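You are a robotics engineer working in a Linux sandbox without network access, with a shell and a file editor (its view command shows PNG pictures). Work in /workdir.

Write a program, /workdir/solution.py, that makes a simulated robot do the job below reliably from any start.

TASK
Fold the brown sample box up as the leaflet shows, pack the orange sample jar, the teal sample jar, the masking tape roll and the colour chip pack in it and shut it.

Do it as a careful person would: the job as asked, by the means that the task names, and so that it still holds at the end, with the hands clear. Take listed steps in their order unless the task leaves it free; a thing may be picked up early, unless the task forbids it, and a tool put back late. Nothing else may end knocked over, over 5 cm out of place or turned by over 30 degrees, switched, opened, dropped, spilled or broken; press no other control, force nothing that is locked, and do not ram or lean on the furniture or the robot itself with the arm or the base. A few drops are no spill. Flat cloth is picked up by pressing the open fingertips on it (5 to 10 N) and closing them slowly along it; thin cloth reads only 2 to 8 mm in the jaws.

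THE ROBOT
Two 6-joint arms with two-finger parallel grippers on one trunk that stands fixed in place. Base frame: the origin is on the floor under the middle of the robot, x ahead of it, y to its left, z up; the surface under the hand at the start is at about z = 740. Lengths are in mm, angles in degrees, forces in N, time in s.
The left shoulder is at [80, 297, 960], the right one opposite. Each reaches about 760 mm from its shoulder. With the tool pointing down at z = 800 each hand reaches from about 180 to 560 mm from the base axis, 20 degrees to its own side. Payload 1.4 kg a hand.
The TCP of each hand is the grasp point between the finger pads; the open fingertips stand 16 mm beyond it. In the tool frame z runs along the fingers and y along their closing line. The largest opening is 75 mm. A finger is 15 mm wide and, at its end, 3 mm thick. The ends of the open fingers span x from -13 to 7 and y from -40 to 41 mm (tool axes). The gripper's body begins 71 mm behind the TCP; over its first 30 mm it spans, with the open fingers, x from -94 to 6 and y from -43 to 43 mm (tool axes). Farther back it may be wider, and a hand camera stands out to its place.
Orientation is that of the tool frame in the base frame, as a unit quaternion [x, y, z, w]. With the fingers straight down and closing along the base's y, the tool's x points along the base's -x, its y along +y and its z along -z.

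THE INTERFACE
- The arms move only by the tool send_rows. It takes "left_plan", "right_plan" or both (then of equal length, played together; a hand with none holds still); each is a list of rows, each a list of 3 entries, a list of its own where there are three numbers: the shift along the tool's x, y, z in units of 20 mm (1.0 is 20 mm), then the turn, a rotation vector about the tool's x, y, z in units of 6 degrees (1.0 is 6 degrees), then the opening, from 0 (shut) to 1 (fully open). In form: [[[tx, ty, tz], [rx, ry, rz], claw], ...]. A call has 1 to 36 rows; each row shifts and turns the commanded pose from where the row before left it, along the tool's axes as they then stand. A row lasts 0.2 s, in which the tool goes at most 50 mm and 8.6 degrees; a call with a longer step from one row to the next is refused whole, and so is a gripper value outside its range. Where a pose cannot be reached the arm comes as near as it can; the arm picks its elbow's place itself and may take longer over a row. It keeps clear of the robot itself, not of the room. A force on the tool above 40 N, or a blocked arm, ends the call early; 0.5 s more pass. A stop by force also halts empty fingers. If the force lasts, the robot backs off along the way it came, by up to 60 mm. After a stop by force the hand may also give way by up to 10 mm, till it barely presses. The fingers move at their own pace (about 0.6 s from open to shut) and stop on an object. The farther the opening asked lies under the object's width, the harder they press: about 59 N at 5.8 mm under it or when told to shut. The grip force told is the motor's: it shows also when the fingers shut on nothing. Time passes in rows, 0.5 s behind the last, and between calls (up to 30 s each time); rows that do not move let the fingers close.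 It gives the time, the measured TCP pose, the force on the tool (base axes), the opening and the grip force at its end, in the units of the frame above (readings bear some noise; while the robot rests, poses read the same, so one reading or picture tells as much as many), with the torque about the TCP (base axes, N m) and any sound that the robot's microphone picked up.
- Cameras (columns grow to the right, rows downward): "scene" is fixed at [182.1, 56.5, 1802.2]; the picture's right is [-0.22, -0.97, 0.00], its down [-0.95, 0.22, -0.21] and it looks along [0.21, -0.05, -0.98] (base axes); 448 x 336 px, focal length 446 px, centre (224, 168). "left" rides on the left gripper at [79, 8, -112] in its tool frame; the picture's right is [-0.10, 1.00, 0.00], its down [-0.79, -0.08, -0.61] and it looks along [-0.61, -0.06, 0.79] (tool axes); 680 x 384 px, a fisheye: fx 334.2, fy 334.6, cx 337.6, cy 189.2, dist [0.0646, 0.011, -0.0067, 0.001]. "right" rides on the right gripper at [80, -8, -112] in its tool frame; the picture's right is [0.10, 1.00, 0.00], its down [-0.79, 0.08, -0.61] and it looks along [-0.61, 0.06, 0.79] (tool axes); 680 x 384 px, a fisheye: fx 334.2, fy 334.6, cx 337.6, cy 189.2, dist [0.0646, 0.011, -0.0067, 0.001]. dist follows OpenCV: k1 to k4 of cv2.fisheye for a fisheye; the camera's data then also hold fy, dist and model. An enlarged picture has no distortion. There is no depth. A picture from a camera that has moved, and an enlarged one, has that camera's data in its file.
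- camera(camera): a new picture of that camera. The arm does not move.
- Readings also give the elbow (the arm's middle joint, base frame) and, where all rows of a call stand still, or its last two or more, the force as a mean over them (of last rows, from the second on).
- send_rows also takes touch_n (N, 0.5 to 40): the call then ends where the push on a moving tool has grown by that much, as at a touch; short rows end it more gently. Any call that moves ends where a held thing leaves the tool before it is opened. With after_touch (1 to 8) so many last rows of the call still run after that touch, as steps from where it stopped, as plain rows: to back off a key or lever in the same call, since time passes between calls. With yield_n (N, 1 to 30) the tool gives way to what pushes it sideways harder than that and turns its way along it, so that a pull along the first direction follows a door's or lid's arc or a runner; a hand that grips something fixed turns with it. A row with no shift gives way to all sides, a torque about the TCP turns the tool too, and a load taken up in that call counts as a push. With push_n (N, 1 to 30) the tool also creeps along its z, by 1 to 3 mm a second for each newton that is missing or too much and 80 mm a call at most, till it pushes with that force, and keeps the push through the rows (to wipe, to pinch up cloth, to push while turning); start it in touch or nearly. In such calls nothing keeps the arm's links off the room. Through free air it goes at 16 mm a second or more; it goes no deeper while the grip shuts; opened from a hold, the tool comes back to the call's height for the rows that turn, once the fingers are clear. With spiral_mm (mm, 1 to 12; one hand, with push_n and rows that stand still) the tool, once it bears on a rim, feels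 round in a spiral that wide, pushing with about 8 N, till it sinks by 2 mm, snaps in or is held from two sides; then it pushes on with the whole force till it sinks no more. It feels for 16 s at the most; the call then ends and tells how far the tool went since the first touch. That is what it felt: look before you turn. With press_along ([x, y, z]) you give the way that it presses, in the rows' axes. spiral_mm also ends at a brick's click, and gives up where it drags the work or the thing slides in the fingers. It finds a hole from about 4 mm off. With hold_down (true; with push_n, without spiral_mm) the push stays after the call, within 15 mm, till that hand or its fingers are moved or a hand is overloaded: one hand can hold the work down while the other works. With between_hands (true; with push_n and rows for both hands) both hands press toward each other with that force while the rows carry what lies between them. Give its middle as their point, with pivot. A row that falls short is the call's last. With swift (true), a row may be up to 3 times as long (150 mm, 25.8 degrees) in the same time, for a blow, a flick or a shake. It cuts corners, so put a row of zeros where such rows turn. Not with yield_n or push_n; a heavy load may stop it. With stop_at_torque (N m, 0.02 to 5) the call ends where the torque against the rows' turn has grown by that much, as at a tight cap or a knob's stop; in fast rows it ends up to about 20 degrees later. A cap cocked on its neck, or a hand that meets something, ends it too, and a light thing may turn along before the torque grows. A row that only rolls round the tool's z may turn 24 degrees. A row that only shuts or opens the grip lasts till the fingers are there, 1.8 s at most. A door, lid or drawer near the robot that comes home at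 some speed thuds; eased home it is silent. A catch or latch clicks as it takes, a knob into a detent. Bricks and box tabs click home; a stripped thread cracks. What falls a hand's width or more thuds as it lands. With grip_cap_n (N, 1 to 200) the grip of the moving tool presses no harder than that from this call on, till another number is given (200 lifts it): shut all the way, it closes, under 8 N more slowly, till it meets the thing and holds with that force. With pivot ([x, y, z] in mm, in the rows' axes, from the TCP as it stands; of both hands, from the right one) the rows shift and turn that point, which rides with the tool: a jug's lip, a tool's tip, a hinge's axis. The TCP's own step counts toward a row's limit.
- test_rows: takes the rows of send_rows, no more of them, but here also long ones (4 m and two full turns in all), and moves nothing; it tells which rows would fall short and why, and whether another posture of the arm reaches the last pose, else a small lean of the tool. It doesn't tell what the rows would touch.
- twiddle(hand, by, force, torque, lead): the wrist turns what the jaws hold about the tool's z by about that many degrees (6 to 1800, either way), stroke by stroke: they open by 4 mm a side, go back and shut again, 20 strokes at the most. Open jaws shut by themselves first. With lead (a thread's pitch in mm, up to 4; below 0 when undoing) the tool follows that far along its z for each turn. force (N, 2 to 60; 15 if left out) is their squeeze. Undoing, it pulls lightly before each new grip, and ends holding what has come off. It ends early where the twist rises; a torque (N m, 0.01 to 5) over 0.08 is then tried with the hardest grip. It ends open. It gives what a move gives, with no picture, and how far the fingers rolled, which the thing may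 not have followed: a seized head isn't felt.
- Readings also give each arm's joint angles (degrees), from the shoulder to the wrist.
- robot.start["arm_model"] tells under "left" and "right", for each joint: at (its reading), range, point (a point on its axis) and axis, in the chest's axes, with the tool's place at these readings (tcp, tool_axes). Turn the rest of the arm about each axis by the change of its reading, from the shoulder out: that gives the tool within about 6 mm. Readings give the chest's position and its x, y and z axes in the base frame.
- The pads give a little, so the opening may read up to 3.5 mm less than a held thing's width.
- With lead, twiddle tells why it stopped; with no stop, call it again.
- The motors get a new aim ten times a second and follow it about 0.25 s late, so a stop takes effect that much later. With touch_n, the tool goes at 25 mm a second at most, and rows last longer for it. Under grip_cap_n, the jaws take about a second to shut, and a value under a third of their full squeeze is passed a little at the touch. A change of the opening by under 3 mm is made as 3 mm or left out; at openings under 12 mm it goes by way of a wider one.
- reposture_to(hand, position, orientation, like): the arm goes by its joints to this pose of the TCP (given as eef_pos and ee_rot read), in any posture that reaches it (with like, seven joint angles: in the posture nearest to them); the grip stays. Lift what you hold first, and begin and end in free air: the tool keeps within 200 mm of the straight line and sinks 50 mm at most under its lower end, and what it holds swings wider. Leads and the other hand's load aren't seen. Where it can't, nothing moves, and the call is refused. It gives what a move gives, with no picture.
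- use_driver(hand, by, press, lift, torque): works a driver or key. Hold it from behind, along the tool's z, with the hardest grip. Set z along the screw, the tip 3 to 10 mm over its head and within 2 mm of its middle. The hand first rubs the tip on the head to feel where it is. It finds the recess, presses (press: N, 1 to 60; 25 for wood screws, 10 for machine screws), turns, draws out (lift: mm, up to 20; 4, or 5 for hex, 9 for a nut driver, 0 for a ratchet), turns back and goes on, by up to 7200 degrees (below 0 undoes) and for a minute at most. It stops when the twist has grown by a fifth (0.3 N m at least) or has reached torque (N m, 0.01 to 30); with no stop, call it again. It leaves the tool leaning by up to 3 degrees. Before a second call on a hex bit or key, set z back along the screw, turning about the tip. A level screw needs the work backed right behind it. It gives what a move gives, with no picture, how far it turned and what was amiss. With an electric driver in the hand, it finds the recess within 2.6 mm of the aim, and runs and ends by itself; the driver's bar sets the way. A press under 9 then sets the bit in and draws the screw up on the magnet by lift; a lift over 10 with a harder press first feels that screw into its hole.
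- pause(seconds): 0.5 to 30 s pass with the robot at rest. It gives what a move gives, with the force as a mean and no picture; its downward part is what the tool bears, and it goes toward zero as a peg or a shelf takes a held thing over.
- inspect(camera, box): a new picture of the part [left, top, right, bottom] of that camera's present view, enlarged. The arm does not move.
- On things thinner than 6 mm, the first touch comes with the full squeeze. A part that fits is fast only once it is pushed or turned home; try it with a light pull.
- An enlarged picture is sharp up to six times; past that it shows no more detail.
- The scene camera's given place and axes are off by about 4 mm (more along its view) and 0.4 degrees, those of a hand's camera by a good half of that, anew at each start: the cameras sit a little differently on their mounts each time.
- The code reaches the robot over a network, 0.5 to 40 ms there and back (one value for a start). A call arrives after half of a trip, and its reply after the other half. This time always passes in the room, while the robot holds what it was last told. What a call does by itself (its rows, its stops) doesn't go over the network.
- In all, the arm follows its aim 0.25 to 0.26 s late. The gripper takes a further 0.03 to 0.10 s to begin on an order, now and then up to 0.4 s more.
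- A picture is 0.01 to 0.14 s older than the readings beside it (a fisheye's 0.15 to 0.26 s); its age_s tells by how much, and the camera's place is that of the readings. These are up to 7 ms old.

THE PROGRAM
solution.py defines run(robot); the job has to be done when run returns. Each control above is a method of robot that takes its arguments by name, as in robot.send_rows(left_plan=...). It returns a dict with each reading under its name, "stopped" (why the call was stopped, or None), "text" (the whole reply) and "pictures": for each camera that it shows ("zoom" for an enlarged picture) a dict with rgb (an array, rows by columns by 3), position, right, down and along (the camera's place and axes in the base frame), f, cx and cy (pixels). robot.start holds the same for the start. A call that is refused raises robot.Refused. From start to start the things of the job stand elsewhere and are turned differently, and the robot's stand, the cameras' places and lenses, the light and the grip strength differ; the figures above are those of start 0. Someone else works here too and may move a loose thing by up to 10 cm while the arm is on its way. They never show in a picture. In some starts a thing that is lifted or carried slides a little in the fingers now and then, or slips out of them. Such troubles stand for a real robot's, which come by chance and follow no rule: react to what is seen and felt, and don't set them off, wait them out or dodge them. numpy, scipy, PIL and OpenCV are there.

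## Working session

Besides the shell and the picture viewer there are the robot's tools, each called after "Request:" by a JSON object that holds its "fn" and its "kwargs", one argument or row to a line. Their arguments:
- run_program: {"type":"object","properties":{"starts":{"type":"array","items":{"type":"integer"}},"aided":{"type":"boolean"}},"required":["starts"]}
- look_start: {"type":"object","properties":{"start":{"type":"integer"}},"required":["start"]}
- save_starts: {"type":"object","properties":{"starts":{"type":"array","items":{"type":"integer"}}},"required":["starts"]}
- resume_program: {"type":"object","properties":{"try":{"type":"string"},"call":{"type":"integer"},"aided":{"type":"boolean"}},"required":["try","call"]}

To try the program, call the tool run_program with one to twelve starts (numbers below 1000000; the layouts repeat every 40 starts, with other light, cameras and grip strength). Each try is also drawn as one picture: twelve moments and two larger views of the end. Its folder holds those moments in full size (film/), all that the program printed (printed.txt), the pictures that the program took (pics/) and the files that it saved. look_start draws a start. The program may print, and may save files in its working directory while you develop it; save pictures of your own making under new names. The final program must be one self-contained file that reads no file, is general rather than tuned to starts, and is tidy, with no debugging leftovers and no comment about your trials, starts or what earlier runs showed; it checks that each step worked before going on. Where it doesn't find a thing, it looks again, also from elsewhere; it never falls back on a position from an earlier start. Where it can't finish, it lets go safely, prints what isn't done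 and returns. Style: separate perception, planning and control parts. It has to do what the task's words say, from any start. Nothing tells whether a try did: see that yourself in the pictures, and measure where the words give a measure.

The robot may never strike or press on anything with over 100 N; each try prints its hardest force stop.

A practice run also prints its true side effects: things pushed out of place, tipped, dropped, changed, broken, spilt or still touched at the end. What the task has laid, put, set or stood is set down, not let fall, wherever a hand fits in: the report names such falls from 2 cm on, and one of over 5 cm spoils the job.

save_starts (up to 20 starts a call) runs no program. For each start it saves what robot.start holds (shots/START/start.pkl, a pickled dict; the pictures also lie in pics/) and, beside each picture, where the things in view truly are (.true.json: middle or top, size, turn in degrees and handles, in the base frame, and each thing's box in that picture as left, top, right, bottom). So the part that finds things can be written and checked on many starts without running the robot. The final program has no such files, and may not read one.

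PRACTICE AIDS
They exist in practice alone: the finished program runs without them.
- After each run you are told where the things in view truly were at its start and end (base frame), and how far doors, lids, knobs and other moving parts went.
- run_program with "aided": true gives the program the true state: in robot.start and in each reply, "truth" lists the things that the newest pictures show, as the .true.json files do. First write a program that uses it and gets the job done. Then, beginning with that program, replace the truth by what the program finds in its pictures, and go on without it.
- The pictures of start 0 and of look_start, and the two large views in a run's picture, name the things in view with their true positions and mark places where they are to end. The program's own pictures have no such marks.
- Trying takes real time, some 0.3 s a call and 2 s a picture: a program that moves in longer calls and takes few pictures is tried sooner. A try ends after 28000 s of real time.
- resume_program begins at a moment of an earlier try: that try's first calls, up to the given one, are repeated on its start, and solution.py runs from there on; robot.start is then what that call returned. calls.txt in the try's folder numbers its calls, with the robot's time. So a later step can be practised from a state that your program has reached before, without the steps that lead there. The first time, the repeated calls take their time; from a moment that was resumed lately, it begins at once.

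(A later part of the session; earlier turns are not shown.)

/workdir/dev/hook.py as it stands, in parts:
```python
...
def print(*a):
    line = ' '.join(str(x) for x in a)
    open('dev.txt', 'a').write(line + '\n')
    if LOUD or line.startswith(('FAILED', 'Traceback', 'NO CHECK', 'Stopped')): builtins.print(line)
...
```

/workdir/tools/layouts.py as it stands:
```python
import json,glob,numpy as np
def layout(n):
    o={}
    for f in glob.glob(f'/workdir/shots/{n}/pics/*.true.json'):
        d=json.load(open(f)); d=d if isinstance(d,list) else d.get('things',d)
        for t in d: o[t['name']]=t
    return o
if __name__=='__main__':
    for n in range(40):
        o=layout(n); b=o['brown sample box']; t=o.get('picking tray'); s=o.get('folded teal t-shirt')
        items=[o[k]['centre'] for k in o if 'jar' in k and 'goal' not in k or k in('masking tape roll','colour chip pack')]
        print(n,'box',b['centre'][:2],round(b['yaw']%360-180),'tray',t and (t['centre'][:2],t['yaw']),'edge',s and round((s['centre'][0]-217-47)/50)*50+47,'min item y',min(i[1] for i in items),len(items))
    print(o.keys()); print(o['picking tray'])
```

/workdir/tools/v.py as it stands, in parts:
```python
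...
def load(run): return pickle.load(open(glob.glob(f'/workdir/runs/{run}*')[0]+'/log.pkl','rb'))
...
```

```bash
cd /workdir && cat dev/hook.py && cat tools/d.sh && cat m.sh && cat tools/f.py && cat dev/st.py
```

```text
# ======================= DEV HOOK (not part of the final program)
import pickle, glob, os, time, traceback
np.set_printoptions(precision=1, suppress=True, linewidth=220)
import builtins
def print(*a):
    line = ' '.join(str(x) for x in a)
    open('dev.txt', 'a').write(line + '\n')
    if LOUD or line.startswith(('FAILED', 'Traceback', 'NO CHECK', 'Stopped')): builtins.print(line)
LOUD = False
TRUTH = {}; CALLS = [0]; LOG = []; NOW = [0.0]; CUR = {}; FITS = []
_NAMES = {'right side': 'near', 'left side': 'far', 'front wall': 'front', 'wall top': 'top', 'inner wall': 'inner', 'back wall': 'back', 'lid': 'lid', 'tuck flap': 'flap'}
def myname(n): return _NAMES.get(n) or n.replace('right', 'near').replace('left', 'far').replace('lid wing', 'wing').replace('lid ', '')
def short(n): return ''.join(w[0] for w in n.split()) if ' ' in n else n
def true_angles(fresh=False):
    a = {myname(n): t['now'] for n, t in TRUTH.items() if 'now' in t and (not fresh or t['call'] == CALLS[0])}
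    if 'inner' in a: a['TOP'] = a.pop('top', 0); a['inner'] += a['TOP']
    return a
def peek(label=''):
    job = CUR['job']; r = job.rig.call('camera', camera='scene')
    print(CALLS[0], 'peek', label, ' '.join('%s %.0f' % (short(n), a) for n, a in true_angles().items() if abs(a) > 2.5 and 'back ear' not in n), np.array(Box(true_box()).place).round())
def true_box():
    b = TRUTH['brown sample box']; return box_pose(*b['centre'][:2], b['yaw'] - 180)
_call = Rig.call
def call(self, control, **a):
    CALLS[0] += 1
    r = _call(self, control, **a)
    NOW[0] = r.get('t', NOW[0])
    for t in r.get('truth', []):
        o = TRUTH.get(t['name'])
        if o and 'shirt' not in t['name'] and 'box' not in t['name'] and control == 'camera' and np.linalg.norm(np.subtract(o['centre'], t['centre'])) > 2.5: print('   **', CALLS[0], t['name'], o['centre'], t['centre'], t.get('tilt'))
    for t in r.get('truth', []): TRUTH[t['name'].replace('brown sample box ', '')] = dict(t, call=CALLS[0])
    if control in ('send_rows', 'reposture_to', 'pause'):
        for line in r['text'].split('\n'):
            if not line.startswith(('t:', 'left_', 'right_', 'chest', 'left joints', 'right joints', 'stops so far', 'force')) and line.strip():
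                print('   !!', CALLS[0], line[:170].replace('; the commanded pose is now the measured one', ''))
    LOG.append(dict(n=CALLS[0], control=control, t=NOW[0], text=r['text'], arms={h: dict(at=x.at, goal=x.goal.T, wrench=x.goal.wrench, width=x.width, aim=x.aim, read=x.read, force=r.get(h + '_ft_force')) for h, x in self.arms.items()}))
    return r
Rig.call = call
def freeze(o):
    if isinstance(o, dict): return {k: freeze(v) for k, v in o.items()}
    if isinstance(o, list): return [freeze(v) for v in o]
    if type(o).__name__ in globals() and hasattr(o, '__dict__') and not isinstance(o, type):
        return ('@', type(o).__name__, id(o), {k: freeze(v) for k, v in o.__dict__.items() if k != 'robot'})
    return o
def thaw(o, robot, seen):
    if isinstance(o, dict): return {k: thaw(v, robot, seen) for k, v in o.items()}
    if isinstance(o, list): return [thaw(v, robot, seen) for v in o]
    if isinstance(o, tuple) and len(o) == 4 and isinstance(o[0], str) and o[0] == '@':
        if o[2] not in seen:
            c = globals()[o[1]]; x = seen[o[2]] = c.__new__(c); x.__dict__.update(thaw(o[3], robot, seen))
            if o[1] == 'Rig': x.robot = robot
        return seen[o[2]]
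    return o
def checkpoint(job, index):
    print('== CK', CALLS[0], 't %.0f' % NOW[0], 'next', job.steps()[index][0].__name__ if index < len(job.steps()) else 'end', 'real %.0f' % (time.time() - T0))
    pickle.dump((freeze(job), TRUTH, CALLS[0], index), open('ck_%.1f_%d.pkl' % (NOW[0], CALLS[0]), 'wb'))
_look = Rig.look
def look(self, hand):
    v = _look(self, hand); CUR['view'] = v; CUR['n'] = CALLS[0]
    return v
Rig.look = look
def remember(kind, args, fit=None):
    v = CUR['view']
    FITS.append(dict(kind=kind, n=CUR['n'], view=freeze(v) if not FITS or FITS[-1]['n'] != CUR['n'] else None, args=freeze(list(args)), fit=freeze(fit), truth=(true_box(), true_angles()) if 'brown sample box' in TRUTH else None))
def errs(box):
    if 'brown sample box' not in TRUTH: return np.array(box.place)
    return np.array(box.place) - Box(true_box()).place
_locate = Sight.locate
def locate(self, box, loose, ranges, earlier=()):
    fit = _locate(self, box, loose, ranges, earlier); tr = true_angles(); remember('locate', (box, list(loose), dict(ranges)), fit)
    print(CALLS[0], ' see' + '+' * len(earlier), '%.2f' % fit.share(), '' if fit.firm else 'WEAK', np.array(fit.box.place).round(), 'err', errs(fit.box).round(),
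          ' '.join('%s %.0f/%.0f' % (short(n), fit.box.angles[n], tr.get(n, np.nan)) + '?' * int(fit.spread(n) > 3 or fit.share(n) < 0.5) for n in loose))
    return fit
Sight.locate = locate
_flat = Sight.locate_flat
def flat(self, box, wide):
    fit = _flat(self, box, wide); remember('flat', (box, wide), fit)
    E = inv(box.B) @ fit.box.B
    if fit.share() < 0.7 or VERBOSE: print(CALLS[0], ' flat' + 'W' * wide, '%.2f' % fit.share(), 'miss', E[:3, 3], rotvec(E[:3, :3]), 'sd', np.sqrt(np.diag(fit.covariance))[:6])
    return fit
Sight.locate_flat = flat
_refine = Sight.refine
def refine(self, box, loose=(), spread=LEVEL, **k):
    fit = _refine(self, box, loose, spread, **k)
    if spread is MEASURED:
        remember('align', (box,), fit); E = inv(box.B) @ fit.box.B
        CUR['align'] = 'al %.2f/%d %s' % (fit.share(), len(fit.found), np.r_[E[:3, 3], rotvec(E[:3, :3])[2]])
        if fit.share() <= 0.55: print(CALLS[0], CUR['align'])
    return fit
Sight.refine = refine
_cal = Job.calibrate
def cal(self, hand, *a):
    r = _cal(self, hand, *a); c = self.arms[hand].calibration
    print(CALLS[0], 'cal', hand, len(c.samples), c.numbers, 'err', errs(self.box)); return r
Job.calibrate = cal
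_act = Job.act
def act(self, planner, *a):
    n = CALLS[0]; r = _act(self, planner, *a); p = CUR['plan']
    print('%d-%d' % (n, CALLS[0]), planner.__name__[5:], *[np.array(Box(x).place).round() if isinstance(x, np.ndarray) and x.shape == (4, 4) else x for x in a if not hasattr(x, '__dict__') and not isinstance(x, list)], 'room %.0f cost %.0f' % (p.room(self.arms[p.hand].calibration.offset), p.cost + 2 * p.shortfall), CUR.get('align'), '' if r else 'STOPPED')
    return r
Job.act = act
_notice = Job.notice
_seek = seek_thing
def seek_thing(view, thing, box, middle, reach):
    m, T = _seek(view, thing, box, middle, reach); t = TRUTH.get(thing.name)
    remember('thing', (thing, box, middle, reach), (m, T))
    print(CALLS[0], ' thing', thing.name[:6], '%.2f' % m, T[:2, 3].round(), t and T[:2, 3] - t['centre'][:2], t and t.get('tilt'), 'uv', apply(inv(box.B), T[:3, 3])[:2].round())
    return m, T
_carry_out = Job.carry_out
def carry_out(self, plan):
    r = _carry_out(self, plan)
    if plan.things: print(CALLS[0], ' did', plan.hand, 'rating %.0f' % self.rating(plan), 'tilt %.0f' % np.degrees(np.arccos(-plan.poses[0][2, 2])), 'w', self.arms[plan.hand].width)
    return r
Job.carry_out = carry_out
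_watch = Job.watch_wedge
def watch(self):
    r = _watch(self); t = Box(true_box(), {k: x for k, x in true_angles().items() if k in HINGES}) if 'brown sample box' in TRUTH else self.box
    print('     flap', self.box.flap_tip()[1:], 'true', t.flap_tip()[1:], 'L', r, 'back %.0f' % t.angles['back'])
    return r
Job.watch_wedge = watch
_fail = Failure.__init__
def fail(self, text):
    _fail(self, text)
    if type(self) is not Stopped: print(CALLS[0], 'RAISED', text)
Failure.__init__ = fail
_stand = Job.stand
def stand(self, forecast, name, *a):
    n = CALLS[0]; _stand(self, forecast, name, *a)
    if CALLS[0] > n and 'index' in CUR: self.rig.call('pause', seconds=0.5); checkpoint(self, CUR['index'])
Job.stand = stand
_best = Job.best
def best(self, plans):
    CUR['plan'] = _best(self, plans); return CUR['plan']
Job.best = best
_table = Table.__init__
def table(self, views):
    pickle.dump(freeze(views), open('table.pkl', 'wb'))
    _table(self, views); t = TRUTH.get('picking tray')
    print('table edge', self.edge, 'right', self.right, 'tray', self.tray.mean(0), np.linalg.norm(self.tray[1:3] - self.tray[:2], axis=1), t and t['centre'])
Table.__init__ = table
VERBOSE = PROFILE = False; STOP = None; T0 = time.time(); EXTRA = None
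def run(robot):
    first = 0
    if robot.start['t'] > 1:
        files = [f for f in glob.glob('/workdir/runs/*/ck_%.1f_*.pkl' % robot.start['t'])]
        for f in sorted(files, key=os.path.getmtime)[::-1]:
            o, t, n, first = pickle.load(open(f, 'rb')); job = thaw(o, robot, {})
            if np.linalg.norm(job.arms['right'].read[:3, 3] - robot.start['right_eef_pos']) + np.linalg.norm(job.arms['left'].read[:3, 3] - robot.start['left_eef_pos']) < 3: break
        else: print('NO CHECKPOINT', robot.start['t'], files); return
        TRUTH.update(t); CALLS[0] = n
        for a in job.arms.values(): a.__dict__.setdefault('gain', 1.0)
        job.box.__dict__.setdefault('swings', ())
        if not hasattr(job.arms['left'].calibration, 'browns'):
            d = pickle.load(open(os.path.dirname(f) + '/browns.pkl', 'rb')); first = min(first, 3); job.scene.brown = None
            for h, a in job.arms.items(): a.calibration.browns = [d[h]]; a.view.brown = None
    else:
        job = Job(robot)
        for t in robot.start.get('truth', []): TRUTH[t['name'].replace('brown sample box ', '')] = dict(t, call=0)
    CUR['job'] = job
    if PROFILE:
        import cProfile; prof = cProfile.Profile(time.process_time); prof.enable()
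    try:
        if EXTRA: return EXTRA(job)
        for index, (step, name) in list(enumerate(job.steps()))[first:]:
            if step.__name__ == STOP: break
            CUR['index'] = index
            job.attempt(step); job.rig.call('pause', seconds=0.5); checkpoint(job, index + 1)
    except Failure as e: print('FAILED in', step.__name__ if not EXTRA else 'extra', e)
    except Exception: print(traceback.format_exc()[-1200:])
    finally:
        try:
            if not EXTRA and STOP is None: job.let_go()
        finally:
            if PROFILE: prof.disable(); prof.dump_stats('prof.out')
            print('cpu %.0f real %.0f' % (time.process_time(), time.time() - T0))
            pickle.dump(LOG, open('log.pkl', 'wb')); pickle.dump(FITS, open('fits.pkl', 'wb'))
#!/bin/bash
# d.sh run start [from-call] : compact dev log
awk -v a=${3:-0} '{n=$1; if($1=="!!"||$1=="**")n=$2; if($1=="==")n=$3; sub(/-.*/,"",n); if(n+0>=a || n !~ /^[0-9]/) print}' /workdir/runs/$1_*start$2/dev.txt | sed -e 's/\. / /g; s/\.\]/]/g; s/  */ /g; s/\[ /[/g; s/ (the readings.*//; s/the force on the tool passed its limit/force/; s/the held thing left the tool/heldleft/; s/hand out of reach, approached as far as the arm can/REACH/; s/stopped in row/row/; s/ hand)/)/' | cut -c1-${W:-150}
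#!/bin/bash
# m.sh [final] | m.sh 'python statements appended after the hook' [files]
cd /workdir
if [ "$1" = final ]; then cat fin/*.py > solution.py; else s="$1"; shift; (cat fin/*.py dev/hook.py "$@"; echo "$s") > solution.py; fi
python3 -m py_compile solution.py
import pickle,sys,glob,json,time
for _f in sorted(glob.glob('/workdir/fin/*.py')): exec(open(_f).read())
np.set_printoptions(precision=1,suppress=True,linewidth=200)
_s=open('/workdir/tools/v.py').read(); exec(_s[_s.index('def load'):])
_s=open('/workdir/tools/layouts.py').read(); exec(_s[:_s.index('if __name__')])
_h=open('/workdir/dev/hook.py').read(); exec(_h[_h.index('def freeze'):_h.index('def checkpoint')])
def rdir(run,start): return glob.glob(f'/workdir/runs/{run}_*{start}')[0] if start is not None else glob.glob(f'/workdir/runs/{run}_*')[0]
def logs(run,start=None): return {r['n']:r for r in pickle.load(open(rdir(run,start)+'/log.pkl','rb'))}
def fits(run,start=None):
    out=[]; view=None
    for f in pickle.load(open(rdir(run,start)+'/fits.pkl','rb')):
        view=thaw(f['view'],None,{}) or view
        out.append(dict(f,view=view,args=thaw(f['args'],None,{}),fit=thaw(f['fit'],None,{})))
    return out
def ckjob(run,start=None,i=-1):
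    f=sorted(glob.glob(rdir(run,start)+'/ck_*.pkl'),key=lambda f:float(f.split('ck_')[1].split('_')[0]))[i]
    return thaw(pickle.load(open(f,'rb'))[0],None,{})
def trace(run,start,a,b,name,hand='right',along=0):
    L=logs(run,start); box=[f for f in fits(run,start) if f['n']<=a][-1]['fit'].box; box=box.changed(box_pose(*box.place))
    cut=Section(box,name,along,1)
    for n in range(a+1,b+1):
        r=L[n]; x=r['arms'][hand]; o=''
        if x['force'] is None: continue
        for T in (x['at'],x['goal']):
            inner=np.sign(T[:3,1]@cut.n); t=apply(T,[0,inner*x['width']/2,16])-cut.spot(0)
            o+=' a%6.1f z%6.1f k%5.1f roll%6.1f yaw%5.1f |'%(t@cut.n,t[2],t@cut.k,bearing(-T[2,2],-T[:3,2]@cut.n),np.degrees(np.arcsin(T[:3,1]@cut.k)))
        F=np.array(x['force']); g=re.search(hand+r'_finger_force: ([\d.]+)',r['text'])[1]
        print(n,r['control'][:5],o,'w%5.1f g%5s'%(x['width'],g),'F n%4.0f k%4.0f z%4.0f'%(F@cut.n,F@cut.k,F[2]),'STOP'*('stopped in' in r['text']))
def st(job, cut, tag=''):
    arm = job.arms['left']; T = arm.at; inner = np.sign(T[:3,1]@cut.n); t = apply(T,[0,inner*arm.width/2,16])-cut.spot(0)
    r = [x for x in LOG if x['control'] in ('send_rows','pause')][-1]; F = np.array(r['arms']['left']['force']); g = re.search(r'left_finger_force: ([\d.]+)', r['text'])[1]
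    job.rig.call('camera', camera='scene'); a = true_angles(); b = np.array(Box(true_box()).place)
    print(CALLS[0], tag, 'a%.1f z%.1f r%.1f w%.1f g%s F n%.0f k%.0f z%.0f |' % (t@cut.n, t[2], bearing(-T[2,2],-T[:3,2]@cut.n), arm.width, g, F@cut.n, F@cut.k, F[2]),
          'front %.1f top %.1f in %.1f sides %.1f %.1f ears %.1f %.1f' % (a['front'], a['TOP'], a['inner']-a['TOP'], a['near'], a['far'], a['near front ear'], a['far front ear']), b, TRUTH['brown sample box']['centre'][2])
```

```bash
cd /workdir && for s in 47 52 54 63; do grep "== CK" runs/087_start$s/dev.txt | tail -4; done; n=$(grep "next pack" runs/087_start63/dev.txt | awk '{print $3}' | head -1); W=135 tools/d.sh 087 63 $n | grep -v heldleft | tail -n +8 | cut -c1-135 | head -90
```

```text
== CK 584 t 1263 next raise_lid real 1395
== CK 774 t 1713 next pack real 1932
== CK 893 t 1950 next shut real 2179
== CK 983 t 2146 next end real 2389
== CK 682 t 1466 next raise_lid real 1570
== CK 762 t 1642 next pack real 1827
== CK 867 t 1846 next shut real 2040
== CK 928 t 1975 next end real 2193
== CK 625 t 1329 next raise_lid real 1494
== CK 813 t 1786 next pack real 2050
== CK 921 t 2010 next shut real 2290
== CK 1084 t 2330 next end real 2651
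== CK 561 t 1196 next fold_flap real 1390
== CK 597 t 1260 next fold_flap real 1466
== CK 598 t 1261 next raise_lid real 1467
== CK 689 t 1465 next pack real 1731
701 thing orange 0.99 [380 134] [-20.3 -1.3] 0 uv [-105 339]
705 thing orange 0.99 [404 140] [3.9 4.9] 0 uv [-82 349]
709 thing orange 0.99 [380 134] [-20.3 -1.3] 0 uv [-105 339]
713 thing orange 0.99 [402 140] [2.4 4.9] 0 uv [-84 349]
717 thing orange 0.99 [380 134] [-20.3 -1.3] 0 uv [-105 339]
721 thing orange 0.99 [399 140] [-0.6 4.9] 0 uv [-87 348]
725 thing orange 0.99 [380 134] [-20.3 -1.3] 0 uv [-105 339]
729 thing orange 0.97 [402 140] [2.4 4.9] 0 uv [-84 349]
733 thing orange 0.99 [380 134] [-20.3 -1.3] 0 uv [-105 339]
737 thing orange 0.99 [399 140] [-0.6 4.9] 0 uv [-87 348]
741 thing orange 0.99 [380 134] [-20.3 -1.3] 0 uv [-105 339]
741 RAISED the orange sample jar could not be put in the box
745 see 0.82 [426 -214 -10] err [-19 2 -0] front 90/90 inner 180/179? back 42/41 lid 4/6 flap 60/60 far 90/89? fw 89/89 ffe 90/90? fbe 
748 thing orange 0.99 [399 140] [-0.6 4.9] 0 uv [-88 344]
752 thing orange 0.99 [380 134] [-20.3 -1.3] 0 uv [-107 334]
756 thing orange 0.99 [398 140] [-2.1 4.9] 0 uv [-90 343]
763 did right rating 9 tilt 20 w 38.6
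772 did right rating 9 tilt 20 w 50.7
763-772 place right 20 room 56 cost 3 al 0.92/140 [-1.3 -2.7 -0.2 0.1] 
774 thing orange 1.00 [435 -261] [-18.4 -2 ] 0 uv [17 -45]
777 thing teal s 0.89 [371 75] [-13.1 3.4] 0 uv [-105 275]
784 did right rating 10 tilt 0 w 38.6
794 did right rating 6 tilt 0 w 50.7
784-794 place right 0 room 44 cost 6 al 0.87/173 [-1.8 -4.4 -0.7 0.2] 
796 thing teal s 0.89 [370 -252] [-22.6 -3.4] 0 uv [-48 -48]
799 thing maskin 0.90 [491 117] [-3.1 8.4] 0 uv [6 337]
803 thing maskin 1.00 [474 107] [-19.8 -2.3] 0 uv [-9 324]
807 thing maskin 0.94 [492 119] [-1.6 9.9] 0 uv [7 339]
811 thing maskin 0.99 [474 108] [-19.8 -0.8] 0 uv [-9 325]
815 thing maskin 0.93 [492 119] [-1.6 9.9] 0 uv [7 339]
819 thing maskin 1.00 [474 107] [-19.8 -2.3] 0 uv [-9 324]
823 thing maskin 0.94 [492 119] [-1.6 9.9] 0 uv [7 339]
827 thing maskin 1.00 [474 107] [-19.8 -2.3] 0 uv [-9 324]
831 thing maskin 0.94 [492 119] [-1.6 9.9] 0 uv [7 339]
835 thing maskin 1.00 [474 107] [-19.8 -2.3] 0 uv [-9 324]
839 thing maskin 0.94 [494 119] [-0.1 9.9] 0 uv [8 339]
843 thing maskin 1.00 [474 107] [-19.8 -2.3] 0 uv [-9 324]
843 RAISED the masking tape roll could not be put in the box
FAILED in pack the masking tape roll could not be put in the box
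cpu 216 real 2180
```

```bash
cd /workdir && ls runs/087_start47 runs/087_start47/film && for s in 47 52 54; do n=$(grep "next shut" runs/087_start$s/dev.txt | awk '{print $3}' | head -1); echo "--- $s"; W=135 tools/d.sh 087 $s $n | grep -v heldleft | grep -v "^table\|^cpu" ; done
```

```text
runs/087_start47:
calls.txt
ck_1017.5_463.pkl
ck_1195.1_545.pkl
ck_1196.2_546.pkl
ck_1261.7_583.pkl
ck_1262.7_584.pkl
ck_1713.3_774.pkl
ck_182.0_81.pkl
ck_1950.3_893.pkl
ck_2146.1_983.pkl
ck_268.4_119.pkl
ck_439.0_191.pkl
ck_440.0_192.pkl
ck_467.7_207.pkl
ck_694.0_301.pkl
ck_909.7_410.pkl
dev.txt
film
film.png
fits.pkl
log.pkl
pics
printed.txt
prof.out
solution.py
table.pkl

runs/087_start47/film:
00_0s.png
01_48s.png
02_108s.png
03_189s.png
04_301s.png
05_515s.png
06_805s.png
07_994s.png
08_1227s.png
09_1524s.png
10_1839s.png
11_2151s.png
--- 47
== CK 893 t 1950 next shut real 2179
893-902 backstop room 41 cost 0 al 0.96/172 [-0.9 0.8 -5.5 0.4] 
902-911 lower_lid room 23 cost 0 al 0.97/99 [-3.5 1.9 -0.1 0.5] 
917 see 0.93 [392 -72 -7] err [-13 -0 -1] lid 66/66 flap 109/48
 flap [66.4 74.6] true [105 99.6] L [1.2 121.6 62.6] back 90
920 see 0.91 [391 -72 -7] err [-14 0 -1] lid 64/65 flap 84/56
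 flap [85.4 84.2] true [101.1 97.9] L [0 100.4 61.4] back 90
923 see 0.91 [392 -72 -7] err [-14 -1 -1] lid 60/61 flap 76/72
 flap [87.3 100.7] true [89.9 100.1] L [0.1 90.1 63.5] back 90
926 see 0.81 [391 -71 -6] err [-15 -2 -1] lid 56/57 flap 100/93
 flap [68.7 98.9] true [73.7 100.8] L [0.2 73.6 66 ] back 90
937 see 0.97 [402 -64 -6] err [-4 -0 -1] back 86/88 lid 91/95 flap 93/85
938-947 backstop room 39 cost 0 al 0.98/128 [-6.4 -0.3 -5.4 0.2] 
947-956 lower_lid room 30 cost 0 al 0.98/122 [-4.5 2.1 -3.1 0.7] 
962 see 0.95 WEAK [394 -60 -5] err [-13 0 -1] lid 90/95 flap 116/85?
 flap [56.6 12.5] true [76.4 0.5] L [-1.3 124.2 61.4] back 88
965 see 0.96 [394 -59 -6] err [-13 1 -2] lid 90/95 flap 72/85
 flap [90.3 10.1] true [76.4 0.5] L [-0.9 98.9 66.1] back 88
968 see 0.97 [394 -60 -5] err [-13 0 -1] lid 90/95 flap 74/85
 flap [89.1 9.5] true [76.4 0.5] L [-1.5 80.3 65.7] back 88
971 see 0.97 WEAK [394 -60 -5] err [-13 0 -1] lid 90/95 flap 74/85
 flap [88.5 9.5] true [76.4 0.5] L [-1.9 68.6 68.1] back 88
982 see 0.96 [403 -60 -6] err [-4 -0 -2] back 88/88 lid 100/95 flap 87/85?
== CK 983 t 2146 next end real 2389
--- 52
== CK 867 t 1846 next shut real 2040
867-879 carry [450 -130 -5] room 34 cost 0 al 0.97/130 [1 1.9 1.1 -0.1] 
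882 see 0.94 [452 -130 -5] err [-4 -2 -0] near 89/90 far 92/90
883-892 backstop room 57 cost 0 al 0.97/206 [0.9 -5.2 -5.7 -0.2] 
892-901 lower_lid room 17 cost 0 al 0.96/101 [-4.7 5 0.7 0.8] 
907 see 0.84 [450 -131 -6] err [-7 -5 -1] lid 69/69 flap 78/55?
 flap [90.8 73.5] true [104.3 84.3] L [1 121 64.8] back 90
910 see 0.86 [449 -131 -7] err [-8 -5 -2] lid 68/68 flap 62/61
 flap [99.7 84.1] true [101.1 82.1] L [0.8 100.4 62.1] back 90
913 see 0.90 [450 -133 -6] err [-7 -7 -1] lid 67/66 flap 77/77
 flap [89.4 82.3] true [90.6 80.6] L [0.1 91 61.1] back 90
916 see 0.90 [450 -132 -6] err [-7 -7 -1] lid 63/62 flap 95/98
 flap [75 86.6] true [74.4 84 ] L [-0.2 74.3 64.5] back 90
927 see 0.99 [450 -117 -2] err [-5 1 -0] back 86/88 lid 94/95 flap 87/85?
== CK 928 t 1975 next end real 2193
--- 54
== CK 921 t 2010 next shut real 2290
921-932 carry [410 -120 -5] room 38 cost 0 al 0.97/130 [-0.4 4.5 1.6 0.2] 
935 see 0.90 [412 -116 -4] err [2 2 -0] near 89/90 far 91/90
936-945 backstop room 40 cost 0 al 0.90/204 [-0.8 -1.9 -4 0.3] 
945-954 lower_lid room 17 cost 0 al 0.85/97 [-2.6 4.7 0.1 0 ] 
960 see 0.84 [408 -113 -4] err [-3 2 -0] lid 67/67 flap 91/49
 flap [81 73.2] true [105.5 93.8] L [2.4 121.3 65.4] back 90
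963 see 0.84 [407 -114 -4] err [-4 1 -0] lid 67/67 flap 52/58
 flap [103.3 93.6] true [101.6 88.7] L [0.9 102.5 58.8] back 90
966 see 0.86 [408 -113 -4] err [-3 2 -0] lid 69/67 flap 50/58?
 flap [103.7 93.4] true [101.4 89.3] L [0.6 101.6 60.1] back 90
969 see 0.89 [411 -115 -4] err [0 0 0] lid 65/64 flap 75/76
 flap [89.1 89.4] true [90.2 88.7] L [-3.1 91.5 63.3] back 90
972 see 0.89 [410 -114 -4] err [-1 0 0] lid 63/61 flap 96/97
 flap [73 87.6] true [74.3 86.9] L [-2.5 75.7 65.6] back 90
983 see 0.91 [413 -102 -1] err [2 4 1] back 87/88 lid 86/95 flap 99/85
 !! 992 row 1 (right): force at 52 N
983-995 carry [410 -120 0] room 17 cost 9 al 0.78/141 [0.1 0.4 -0.7 -0.2] STOPPED
999 see 0.89 [422 -99 -3] err [-2 6 0] near 91/90 far 91/90
 !! 1014 row 1 (right): force at 40 N
999-1017 carry [420 -120 -5] room 38 cost 9 al 0.91/140 [1.2 1.2 1.7 -0.1] STOPPED
1021 see 0.78 [450 -108 -4] err [3 7 -0] near 91/90 far 89/90
1021-1036 carry [450 -130 -5] room 35 cost 9 al 0.93/138 [-1.7 1 -0.5 -0.3] 
1039 see 0.85 [467 -130 -4] err [-4 3 0] near 94/90 far 87/90?
1040-1048 backstop room 55 cost 0 al 0.91/114 [2.9 0.2 -2.3 0.5] 
1048-1057 lower_lid room 30 cost 0 al 0.94/118 [1.3 2.3 -3.6 0.4] 
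1063 see 0.92 WEAK [468 -127 -5] err [-4 2 -1] lid 89/94 flap 100/85?
 flap [69.4 10.1] true [76.4 0.7] L [-0 121.5 67.3] back 88
1066 see 0.93 WEAK [469 -128 -5] err [-3 1 -1] lid 89/94 flap 71/85?
 flap [92.3 12.5] true [76.4 0.7] L [-1.3 98.1 66.3] back 88
1069 see 0.95 WEAK [470 -131 -4] err [-2 -2 -0] lid 89/94 flap 70/85?
 flap [93 13.4] true [76.4 0.7] L [-7.1 82.1 66.1] back 88
1072 see 0.97 WEAK [467 -127 -4] err [-5 2 -0] lid 89/94 flap 76/85
 flap [88.2 12.6] true [76.4 0.7] L [-5.6 62.9 66.9] back 88
1083 see 0.97 [473 -119 -4] err [1 9 -0] back 84/88 lid 100/95 flap 87/85?
== CK 1084 t 2330 next end real 2651
```

```bash
cd /workdir && cat tools/pics.py && python3 tools/pics.py 087 54 1 983 1083 && cp tmp/s.png tmp/s1.png && python3 tools/pics.py 087 78 1 726 765
```

```text
exec(open('tools/f.py').read())
import sys
def sheet(run,start,ns,out,cols=3,sc=0.62,over=False):
    F={f['n']:f for f in fits(run,start)}; ims=[]
    for n in ns:
        k=min(F,key=lambda m:abs(m-n)); f=F[k]; im=np.ascontiguousarray(f['view'].rgb[...,::-1]).copy()
        if over and hasattr(f['fit'],'box'):
            for p in Marks(f['view'],f['fit'].box).pixel: cv2.circle(im,p.round().astype(int).tolist(),1,(0,0,255),-1)
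        cv2.putText(im,str(k),(5,22),0,0.8,(0,255,255),2); ims.append(cv2.resize(im,None,fx=sc,fy=sc,interpolation=cv2.INTER_AREA))
    while len(ims)%cols: ims.append(ims[0]*0)
    cv2.imwrite(out,np.vstack([np.hstack(ims[i:i+cols]) for i in range(0,len(ims),cols)]))
if __name__=='__main__':
    sheet(sys.argv[1],int(sys.argv[2]),[int(x) for x in sys.argv[4:]],'tmp/s.png',over=sys.argv[3]=='1')
```

View /workdir/tmp/s1.png

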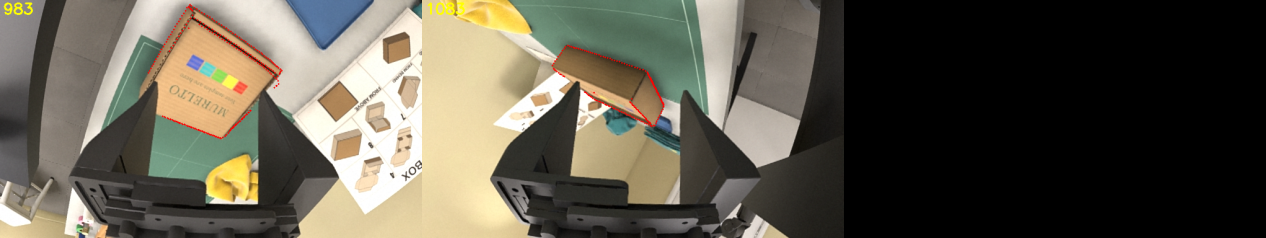

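View /workdir/tmp/s.png

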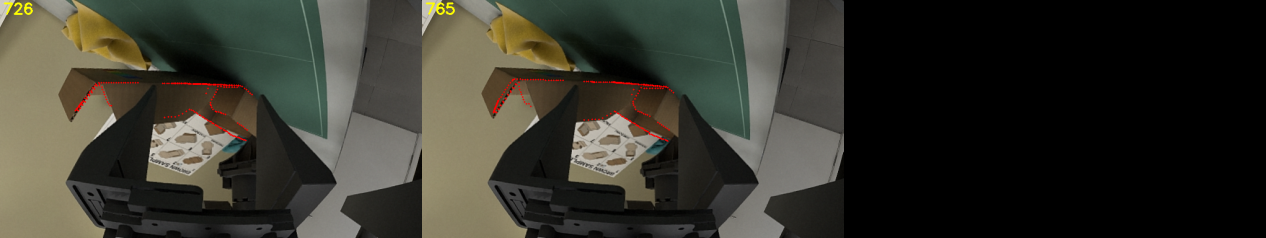

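```bash
cd /workdir && for s in 41 52 78; do n=$(grep "next raise_lid" runs/087_start$s/dev.txt | awk '{print $3}' | head -1); echo "--- $s"; W=125 tools/d.sh 087 $s $n | grep -v heldleft | grep -v "^table\|^cpu" | head -26; done
```

```text
--- 41
== CK 745 t 1558 next raise_lid real 1731
745-754 carry [420 -220 -10] room 30 cost 0 al 0.94/159 [-1.4 4.6 -1.5 -0.2] 
757 see 0.97 [417 -217 -10] err [-22 0 0] near 86/89 far 92/91
762 see 0.96 [424 -219 -11] err [-15 -2 -1] 
762-770 hold room 19 cost 0 al 0.94/319 [-0.2 0.1 -1.5 -0.2] 
773 see 0.96 [417 -215 -9] err [-22 1 1] lid -1/0 flap 61/61 back 1/-0
773-784 lift_lid room 14 cost 2 al 0.88/241 [0.3 -1.8 -2.8 -0.2] 
787 see 0.93 [422 -222 -10] err [-19 -1 -0] back 19/-0 lid 24/25 flap 54/54
790 see+ 0.88 [419 -217 -10] err [-22 4 0] back 20/-0 lid 20/25 flap 55/54
790-801 lift_lid room 14 cost 7 al 0.90/282 [3.7 -4.3 0.3 -0.3] 
804 see 0.95 [419 -221 -10] err [-22 2 1] back 22/-0 lid 23/26 flap 54/54
804-812 push_lid room 13 cost 2 al 0.92/72 [1.2 1.4 1.3 0.9] 
819 see 0.87 [420 -214 -8] err [-24 3 1] back 5/9 lid 40/37 flap 54/61?
822 see+ 0.95 [425 -216 -8] err [-19 1 1] back 9/9 lid 36/37 flap 54/61?
822-834 carry [430 -240 -5] room 47 cost 0 al 0.94/132 [-3.4 4.8 -1.1 -0.5] 
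837 see 0.88 [424 -237 -6] err [-22 2 0] near 88/89 far 92/91
837-848 carry [430 -240 -5] room 14 cost 0 al 0.93/166 [-1.6 0.5 -0.1 0.5] 
851 see 0.95 [429 -238 -5] err [-23 1 0] near 89/89 far 91/91
851-860 carry [430 -240 -5] room 16 cost 0 al 0.94/186 [0.1 0.2 -0.7 0.2] 
863 see 0.95 [429 -238 -5] err [-23 1 0] near 89/89 far 91/91
867 see 0.94 [439 -243 -6] err [-13 -4 -1] 
867-876 hold room 21 cost 0 al 0.94/321 [-2.7 -3 -0.9 -0.7] 
879 see 0.89 [433 -238 -4] err [-19 1 1] lid 34/36 flap 59/61 back 9/8
 !! 889 right REACH: row 21 (row 21: the arm would meet the other arm; short by 4.0 mm and 1.0 degrees)
 !! 889 the left forearm leant on something, up to 6 N
 !! 890 the left forearm leant on something, up to 4 N
--- 52
== CK 682 t 1466 next raise_lid real 1570
682-694 carry [520 -170 -5] room 19 cost 0 al 0.94/126 [1 3 -0.5 -0.6] 
697 see 0.95 [526 -169 -5] err [-5 2 0] near 92/91 far 90/90
702 see 0.95 [529 -174 -5] err [-2 -3 -0] 
702-710 hold room 40 cost 0 al 0.95/318 [0.4 1.5 -2.7 -0 ] 
713 see 0.95 [526 -170 -5] err [-5 1 0] lid -1/-0 flap 60/60 back 0/-1
713-726 lift_lid room 13 cost 5 al 0.89/245 [0.3 -2.4 -1 -0.3] 
729 see 0.70 [526 -169 -4] err [-5 3 1] back 28/-1 lid 1/-0 flap 55/59
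729-743 lift_lid room 14 cost 5 al 0.96/218 [-0.4 -3.2 -0.8 -0.7] 
746 see 0.77 [528 -172 -5] err [-3 1 0] back 30/-1 lid -0/-0 flap 53/55
746-754 push_lid room 15 cost 2 al 0.93/82 [-0.4 0.5 2.2 -0.5] 
761 see 0.95 [528 -175 -5] err [-3 -2 -0] back 40/41 lid 6/5 flap 54/55
== CK 762 t 1642 next pack real 1827
766 thing orange 0.99 [486 196] [-7.1 0.2] 0 uv [-77 365]
766 thing teal s 1.00 [484 121] [-6.6 1.2] 0 uv [-71 290]
766 thing maskin 0.79 [576 192] [-6.1 -1.3] 0 uv [14 369]
766 thing colour 1.02 [573 118] [-8.1 1.2] 0 uv [17 296]
767-777 carry [440 -50 0] room 31 cost 0 al 0.94/128 [-0.7 2.8 0 -0 ] 
780 see 0.93 [444 -51 -1] err [-4 -1 0] near 90/91 far 92/90
784 thing orange 0.98 [483 193] [-9.8 -2.5] 0 uv [36 245]
791 did left rating 10 tilt 26 w 39.0
801 did left rating 10 tilt 26 w 50.7
791-801 place left 26 room 16 cost 2 al 0.95/139 [2.8 0.2 -0.1 0.2] 
803 thing orange 1.00 [462 -96] [-1.3 -4.1] 0 uv [18 -45]
806 thing teal s 0.98 [485 117] [-6.3 -3 ] 0 uv [39 169]
813 did left rating 12 tilt 0 w 38.7
--- 78
== CK 678 t 1476 next raise_lid real 1614
678-693 carry [490 -100 5] room 14 cost 0 al 0.95/125 [-1.6 4.6 0.6 -0.6] 
696 see 0.93 [497 -96 5] err [12 -4 -0] near 91/91 far 90/90
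700 see 0.97 [476 -92 6] err [-9 -0 1] 
700-708 hold room 31 cost 0 al 0.95/318 [-2.7 1.1 -1.1 -0.3] 
711 see 0.98 [497 -102 5] err [12 -7 -0] lid -1/0 flap 60/60 back 1/-0
711-723 lift_lid room 13 cost 5 al 0.91/205 [-1.4 -2.2 -4.4 0.1] 
726 see 0.81 [484 -75 21] err [-2 21 16] back 31/-0 lid -0/-0 flap 51/60
726 RAISED the right arm cannot reach the box where it lies
734 see 0.80 [496 -104 4] err [10 -8 -1] front 89/90 inner 180/179? back 28/27 lid -1/-1 flap 51/60? far 90/90 fw 89/89 ffe 9
738 see 0.86 [476 -96 6] err [-10 -0 1] 
738-747 hold room 30 cost 0 al 0.91/315 [-0.9 0.1 -1.4 -0.4] 
750 see 0.92 [498 -106 5] err [12 -8 -1] lid -1/-1 flap 60/60 back 27/27
750-762 lift_lid room 15 cost 5 al 0.95/222 [-1.7 -1.8 -2 -0.1] 
765 see 0.65 WEAK [480 -92 17] err [-7 8 11] back 31/27 lid -2/-0? flap 55/60?
768 see 0.64 WEAK [480 -92 16] err [-7 8 10] back 30/27 lid -1/-0? flap 53/60?
768 RAISED the box could not be made out
FAILED in raise_lid the box could not be made out
```

```bash
cd /workdir && python3 tmp/cr.py 087 | tail -30; grep -h "force" runs/087_start*/dev.txt | grep "!!" | cut -c1-110 | head -40
```

```text
   !! 535 stopped in row 9 (right hand): the force on the tool passed its limit at 43 N (the readings are from
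   !! 554 stopped in row 13 (right hand): the force on the tool passed its limit at 44 N (the readings are fro
   !! 609 stopped in row 2 (right hand): the force on the tool passed its limit at 47 N (the readings are from
   !! 76 stopped in row 10 (right hand): the force on the tool passed its limit at 42 N (the readings are from
   !! 162 stopped in row 1 (right hand): the force on the tool passed its limit at 40 N (the readings are from
   !! 234 stopped in row 4 (right hand): the force on the tool passed its limit at 40 N (the readings are from
   !! 318 stopped in row 1 (right hand): the force on the tool passed its limit at 40 N (the readings are from
   !! 128 stopped in row 1 (right hand): the force on the tool passed its limit at 40 N (the readings are from
   !! 501 stopped in row 9 (right hand): the force on the tool passed its limit at 48 N (the readings are from
   !! 150 stopped in row 1 (right hand): the force on the tool passed its limit at 40 N (the readings are from
   !! 153 stopped in row 10 (right hand): the force on the tool passed its limit at 40 N (the readings are fro
   !! 459 stopped in row 9 (right hand): the force on the tool passed its limit at 44 N (the readings are from
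   !! 992 stopped in row 1 (right hand): the force on the tool passed its limit at 52 N (the readings are from
   !! 1014 stopped in row 1 (right hand): the force on the tool passed its limit at 40 N (the readings are fro
   !! 278 stopped in row 13 (right hand): the force on the tool passed its limit at 41 N (the readings are fro
   !! 301 stopped in row 1 (right hand): the force on the tool passed its limit at 40 N (the readings are fromTraceback (most recent call last):
  File "/workdir/tmp/cr.py", line 13, in <module>
    cut=Section(box,name,-238 if 'wing' in name else 0 if name in('near','far') else -15,1)
  File "<string>", line 202, in __init__
  File "<string>", line 97, in crease
KeyError: 'far (21, 7)'
```

```bash
cd /workdir && python3 - <<'E'
import cv2,numpy as np,glob,json
ims=[]
for s in (0,10,17):
    f=glob.glob(f'shots/{s}/pics/*scene.png')[0]; im=cv2.imread(f)
    t=json.load(open(f.replace('.png','.true.json')))
    t=t if isinstance(t,list) else t.get('things',t)
    for x in t:
        if x['name'] in('brown sample box',) or 'dust' in x['name'] or 'shirt' in x['name']: print(s,{k:v for k,v in x.items() if k in('name','centre','size','yaw','box')})
    ims.append(cv2.resize(im[40:300,120:400],None,fx=2,fy=2,interpolation=cv2.INTER_CUBIC))
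cv2.imwrite('tmp/s.png',np.hstack(ims))
E
ls runs | grep -E "start(0|10|17|40|50|57)$" | tail
```

```text
0 {'name': 'brown sample box', 'centre': [478.0, -85.0, 741.0], 'size': [183.0, 173.0, 3.0], 'yaw': -155.0, 'box': [201, 81, 291, 130]}
0 {'name': 'folded teal t-shirt', 'centre': [414.0, 478.0, 792.0], 'size': [189.0, 229.0, 21.0], 'yaw': -90.0, 'box': [0, 163, 12, 256]}
0 {'name': 'folded teal t-shirt', 'centre': [427.0, 477.0, 771.0], 'size': [189.0, 229.0, 21.0], 'yaw': -89.0}
0 {'name': 'folded teal t-shirt', 'centre': [418.0, 480.0, 750.0], 'size': [189.0, 229.0, 21.0], 'yaw': -91.0}
10 {'name': 'brown sample box', 'centre': [484.0, -261.0, 741.0], 'size': [183.0, 173.0, 3.0], 'yaw': -161.0, 'box': [240, 110, 315, 198]}
17 {'name': 'brown sample box', 'centre': [404.0, -114.0, 741.0], 'size': [183.0, 173.0, 3.0], 'yaw': -171.0, 'box': [188, 151, 285, 211]}
17 {'name': 'folded teal t-shirt', 'centre': [364.0, 478.0, 792.0], 'size': [189.0, 229.0, 21.0], 'yaw': -90.0, 'box': [147, 56, 215, 80]}
17 {'name': 'folded teal t-shirt', 'centre': [377.0, 477.0, 771.0], 'size': [189.0, 229.0, 21.0], 'yaw': -89.0, 'box': [152, 62, 216, 86]}
17 {'name': 'folded teal t-shirt', 'centre': [368.0, 480.0, 750.0], 'size': [189.0, 229.0, 21.0], 'yaw': -91.0, 'box': [149, 75, 211, 91]}
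055_start17
056_start17
057_start17
058_start17
059_start17
060_start17
061_start17
062_start17
067_start17
085_start0
```

View /workdir/tmp/s.png

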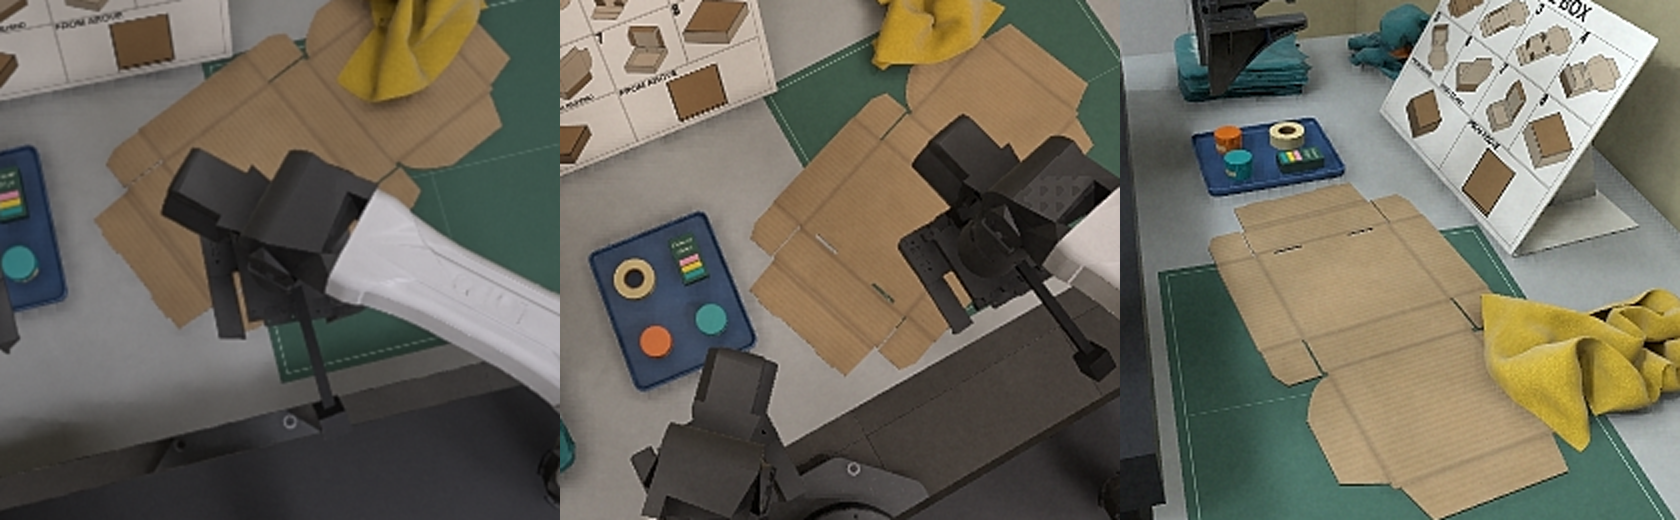

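```bash
cd /workdir && ls runs/085_start0/film; W=120 tools/d.sh 085 0 | grep -v heldleft | grep -E "drag|carry|cal |table|CK|FAIL" | head -30; python3 - <<'E'
import cv2,numpy as np,glob
fs=sorted(glob.glob('/workdir/runs/085_start0/film/*.png'))
ims=[cv2.imread(f) for f in fs]; print(ims[0].shape)
sel=[ims[i] for i in (0,2,3,5,8,11)]
sel=[cv2.resize(i,(520,390)) for i in sel]
cv2.imwrite('/workdir/tmp/s.png',np.vstack([np.hstack(sel[:3]),np.hstack(sel[3:])]))
E
```

```text
00_0s.png
01_49s.png
02_101s.png
03_170s.png
04_274s.png
05_451s.png
06_618s.png
07_831s.png
08_1029s.png
09_1269s.png
10_1561s.png
11_1826s.png
16 cal right 5 [0.5 -0.6 0.7 -0.7 2.3 4 -2.2 -1.4 4.2 -0.1 -0.1 0.1] err [2.6 -0.8 -0.5]
table edge 200.0 right -535.0 tray [492.5 262.5] [195 175] [482.0, 263.0, 747.0]
19-30 drag [340 -90 25] room 24 cost 0 al 0.85/92 [1.3 0.6 1.5 0 ] 
33-41 drag [330 -80 33] room 25 cost 0 al 0.76/117 [1.7 -2.3 1.6 -0.4] 
44-52 drag [320 -80 35] room 22 cost 0 al 0.77/118 [1.1 -0.1 1.3 -0.1] 
76 cal right 12 [0.6 -0.3 0.5 -0.6 2.3 3.9 -2 -1.8 3.8 -0.3 -0.1 0.1] err [-0.1 1.3 -0 ]
101 cal left 8 [0.6 0.1 0.6 -0.8 2.5 3.3 -0.5 0.4 3.6 -0.3 -0.1 -0.1] err [2.4 -0.6 -0.3]
== CK 106 t 224 next fold_sides real 196
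123-132 drag [320 -80 35] room 23 cost 0 al 0.77/117 [-0.8 2.3 0.9 -0.1] 
== CK 159 t 324 next fold_sides real 320
159-173 carry [370 -90 15] room 15 cost 0 al 0.88/168 [3.5 4.5 0.9 0.4] 
226-236 carry [350 -170 0] room 20 cost 0 al 0.87/169 [0.1 3.7 0.2 0.3] 
== CK 257 t 553 next fold_sides real 604
== CK 258 t 554 next fold_ears real 605
== CK 275 t 584 next fold_ears real 635
278-290 carry [400 -170 0] room 17 cost 0 al 0.85/169 [-0.2 -0.2 0.1 0.3] 
== CK 372 t 800 next fold_front real 947
402-412 carry [410 -170 0] room 26 cost 0 al 0.72/136 [-1 1.5 -1.6 -0.3] 
== CK 491 t 1023 next fold_wings real 1252
== CK 545 t 1132 next fold_wings real 1515
FAILED in fold_wings the near wing panel would not stay up
(400, 640, 3)
```

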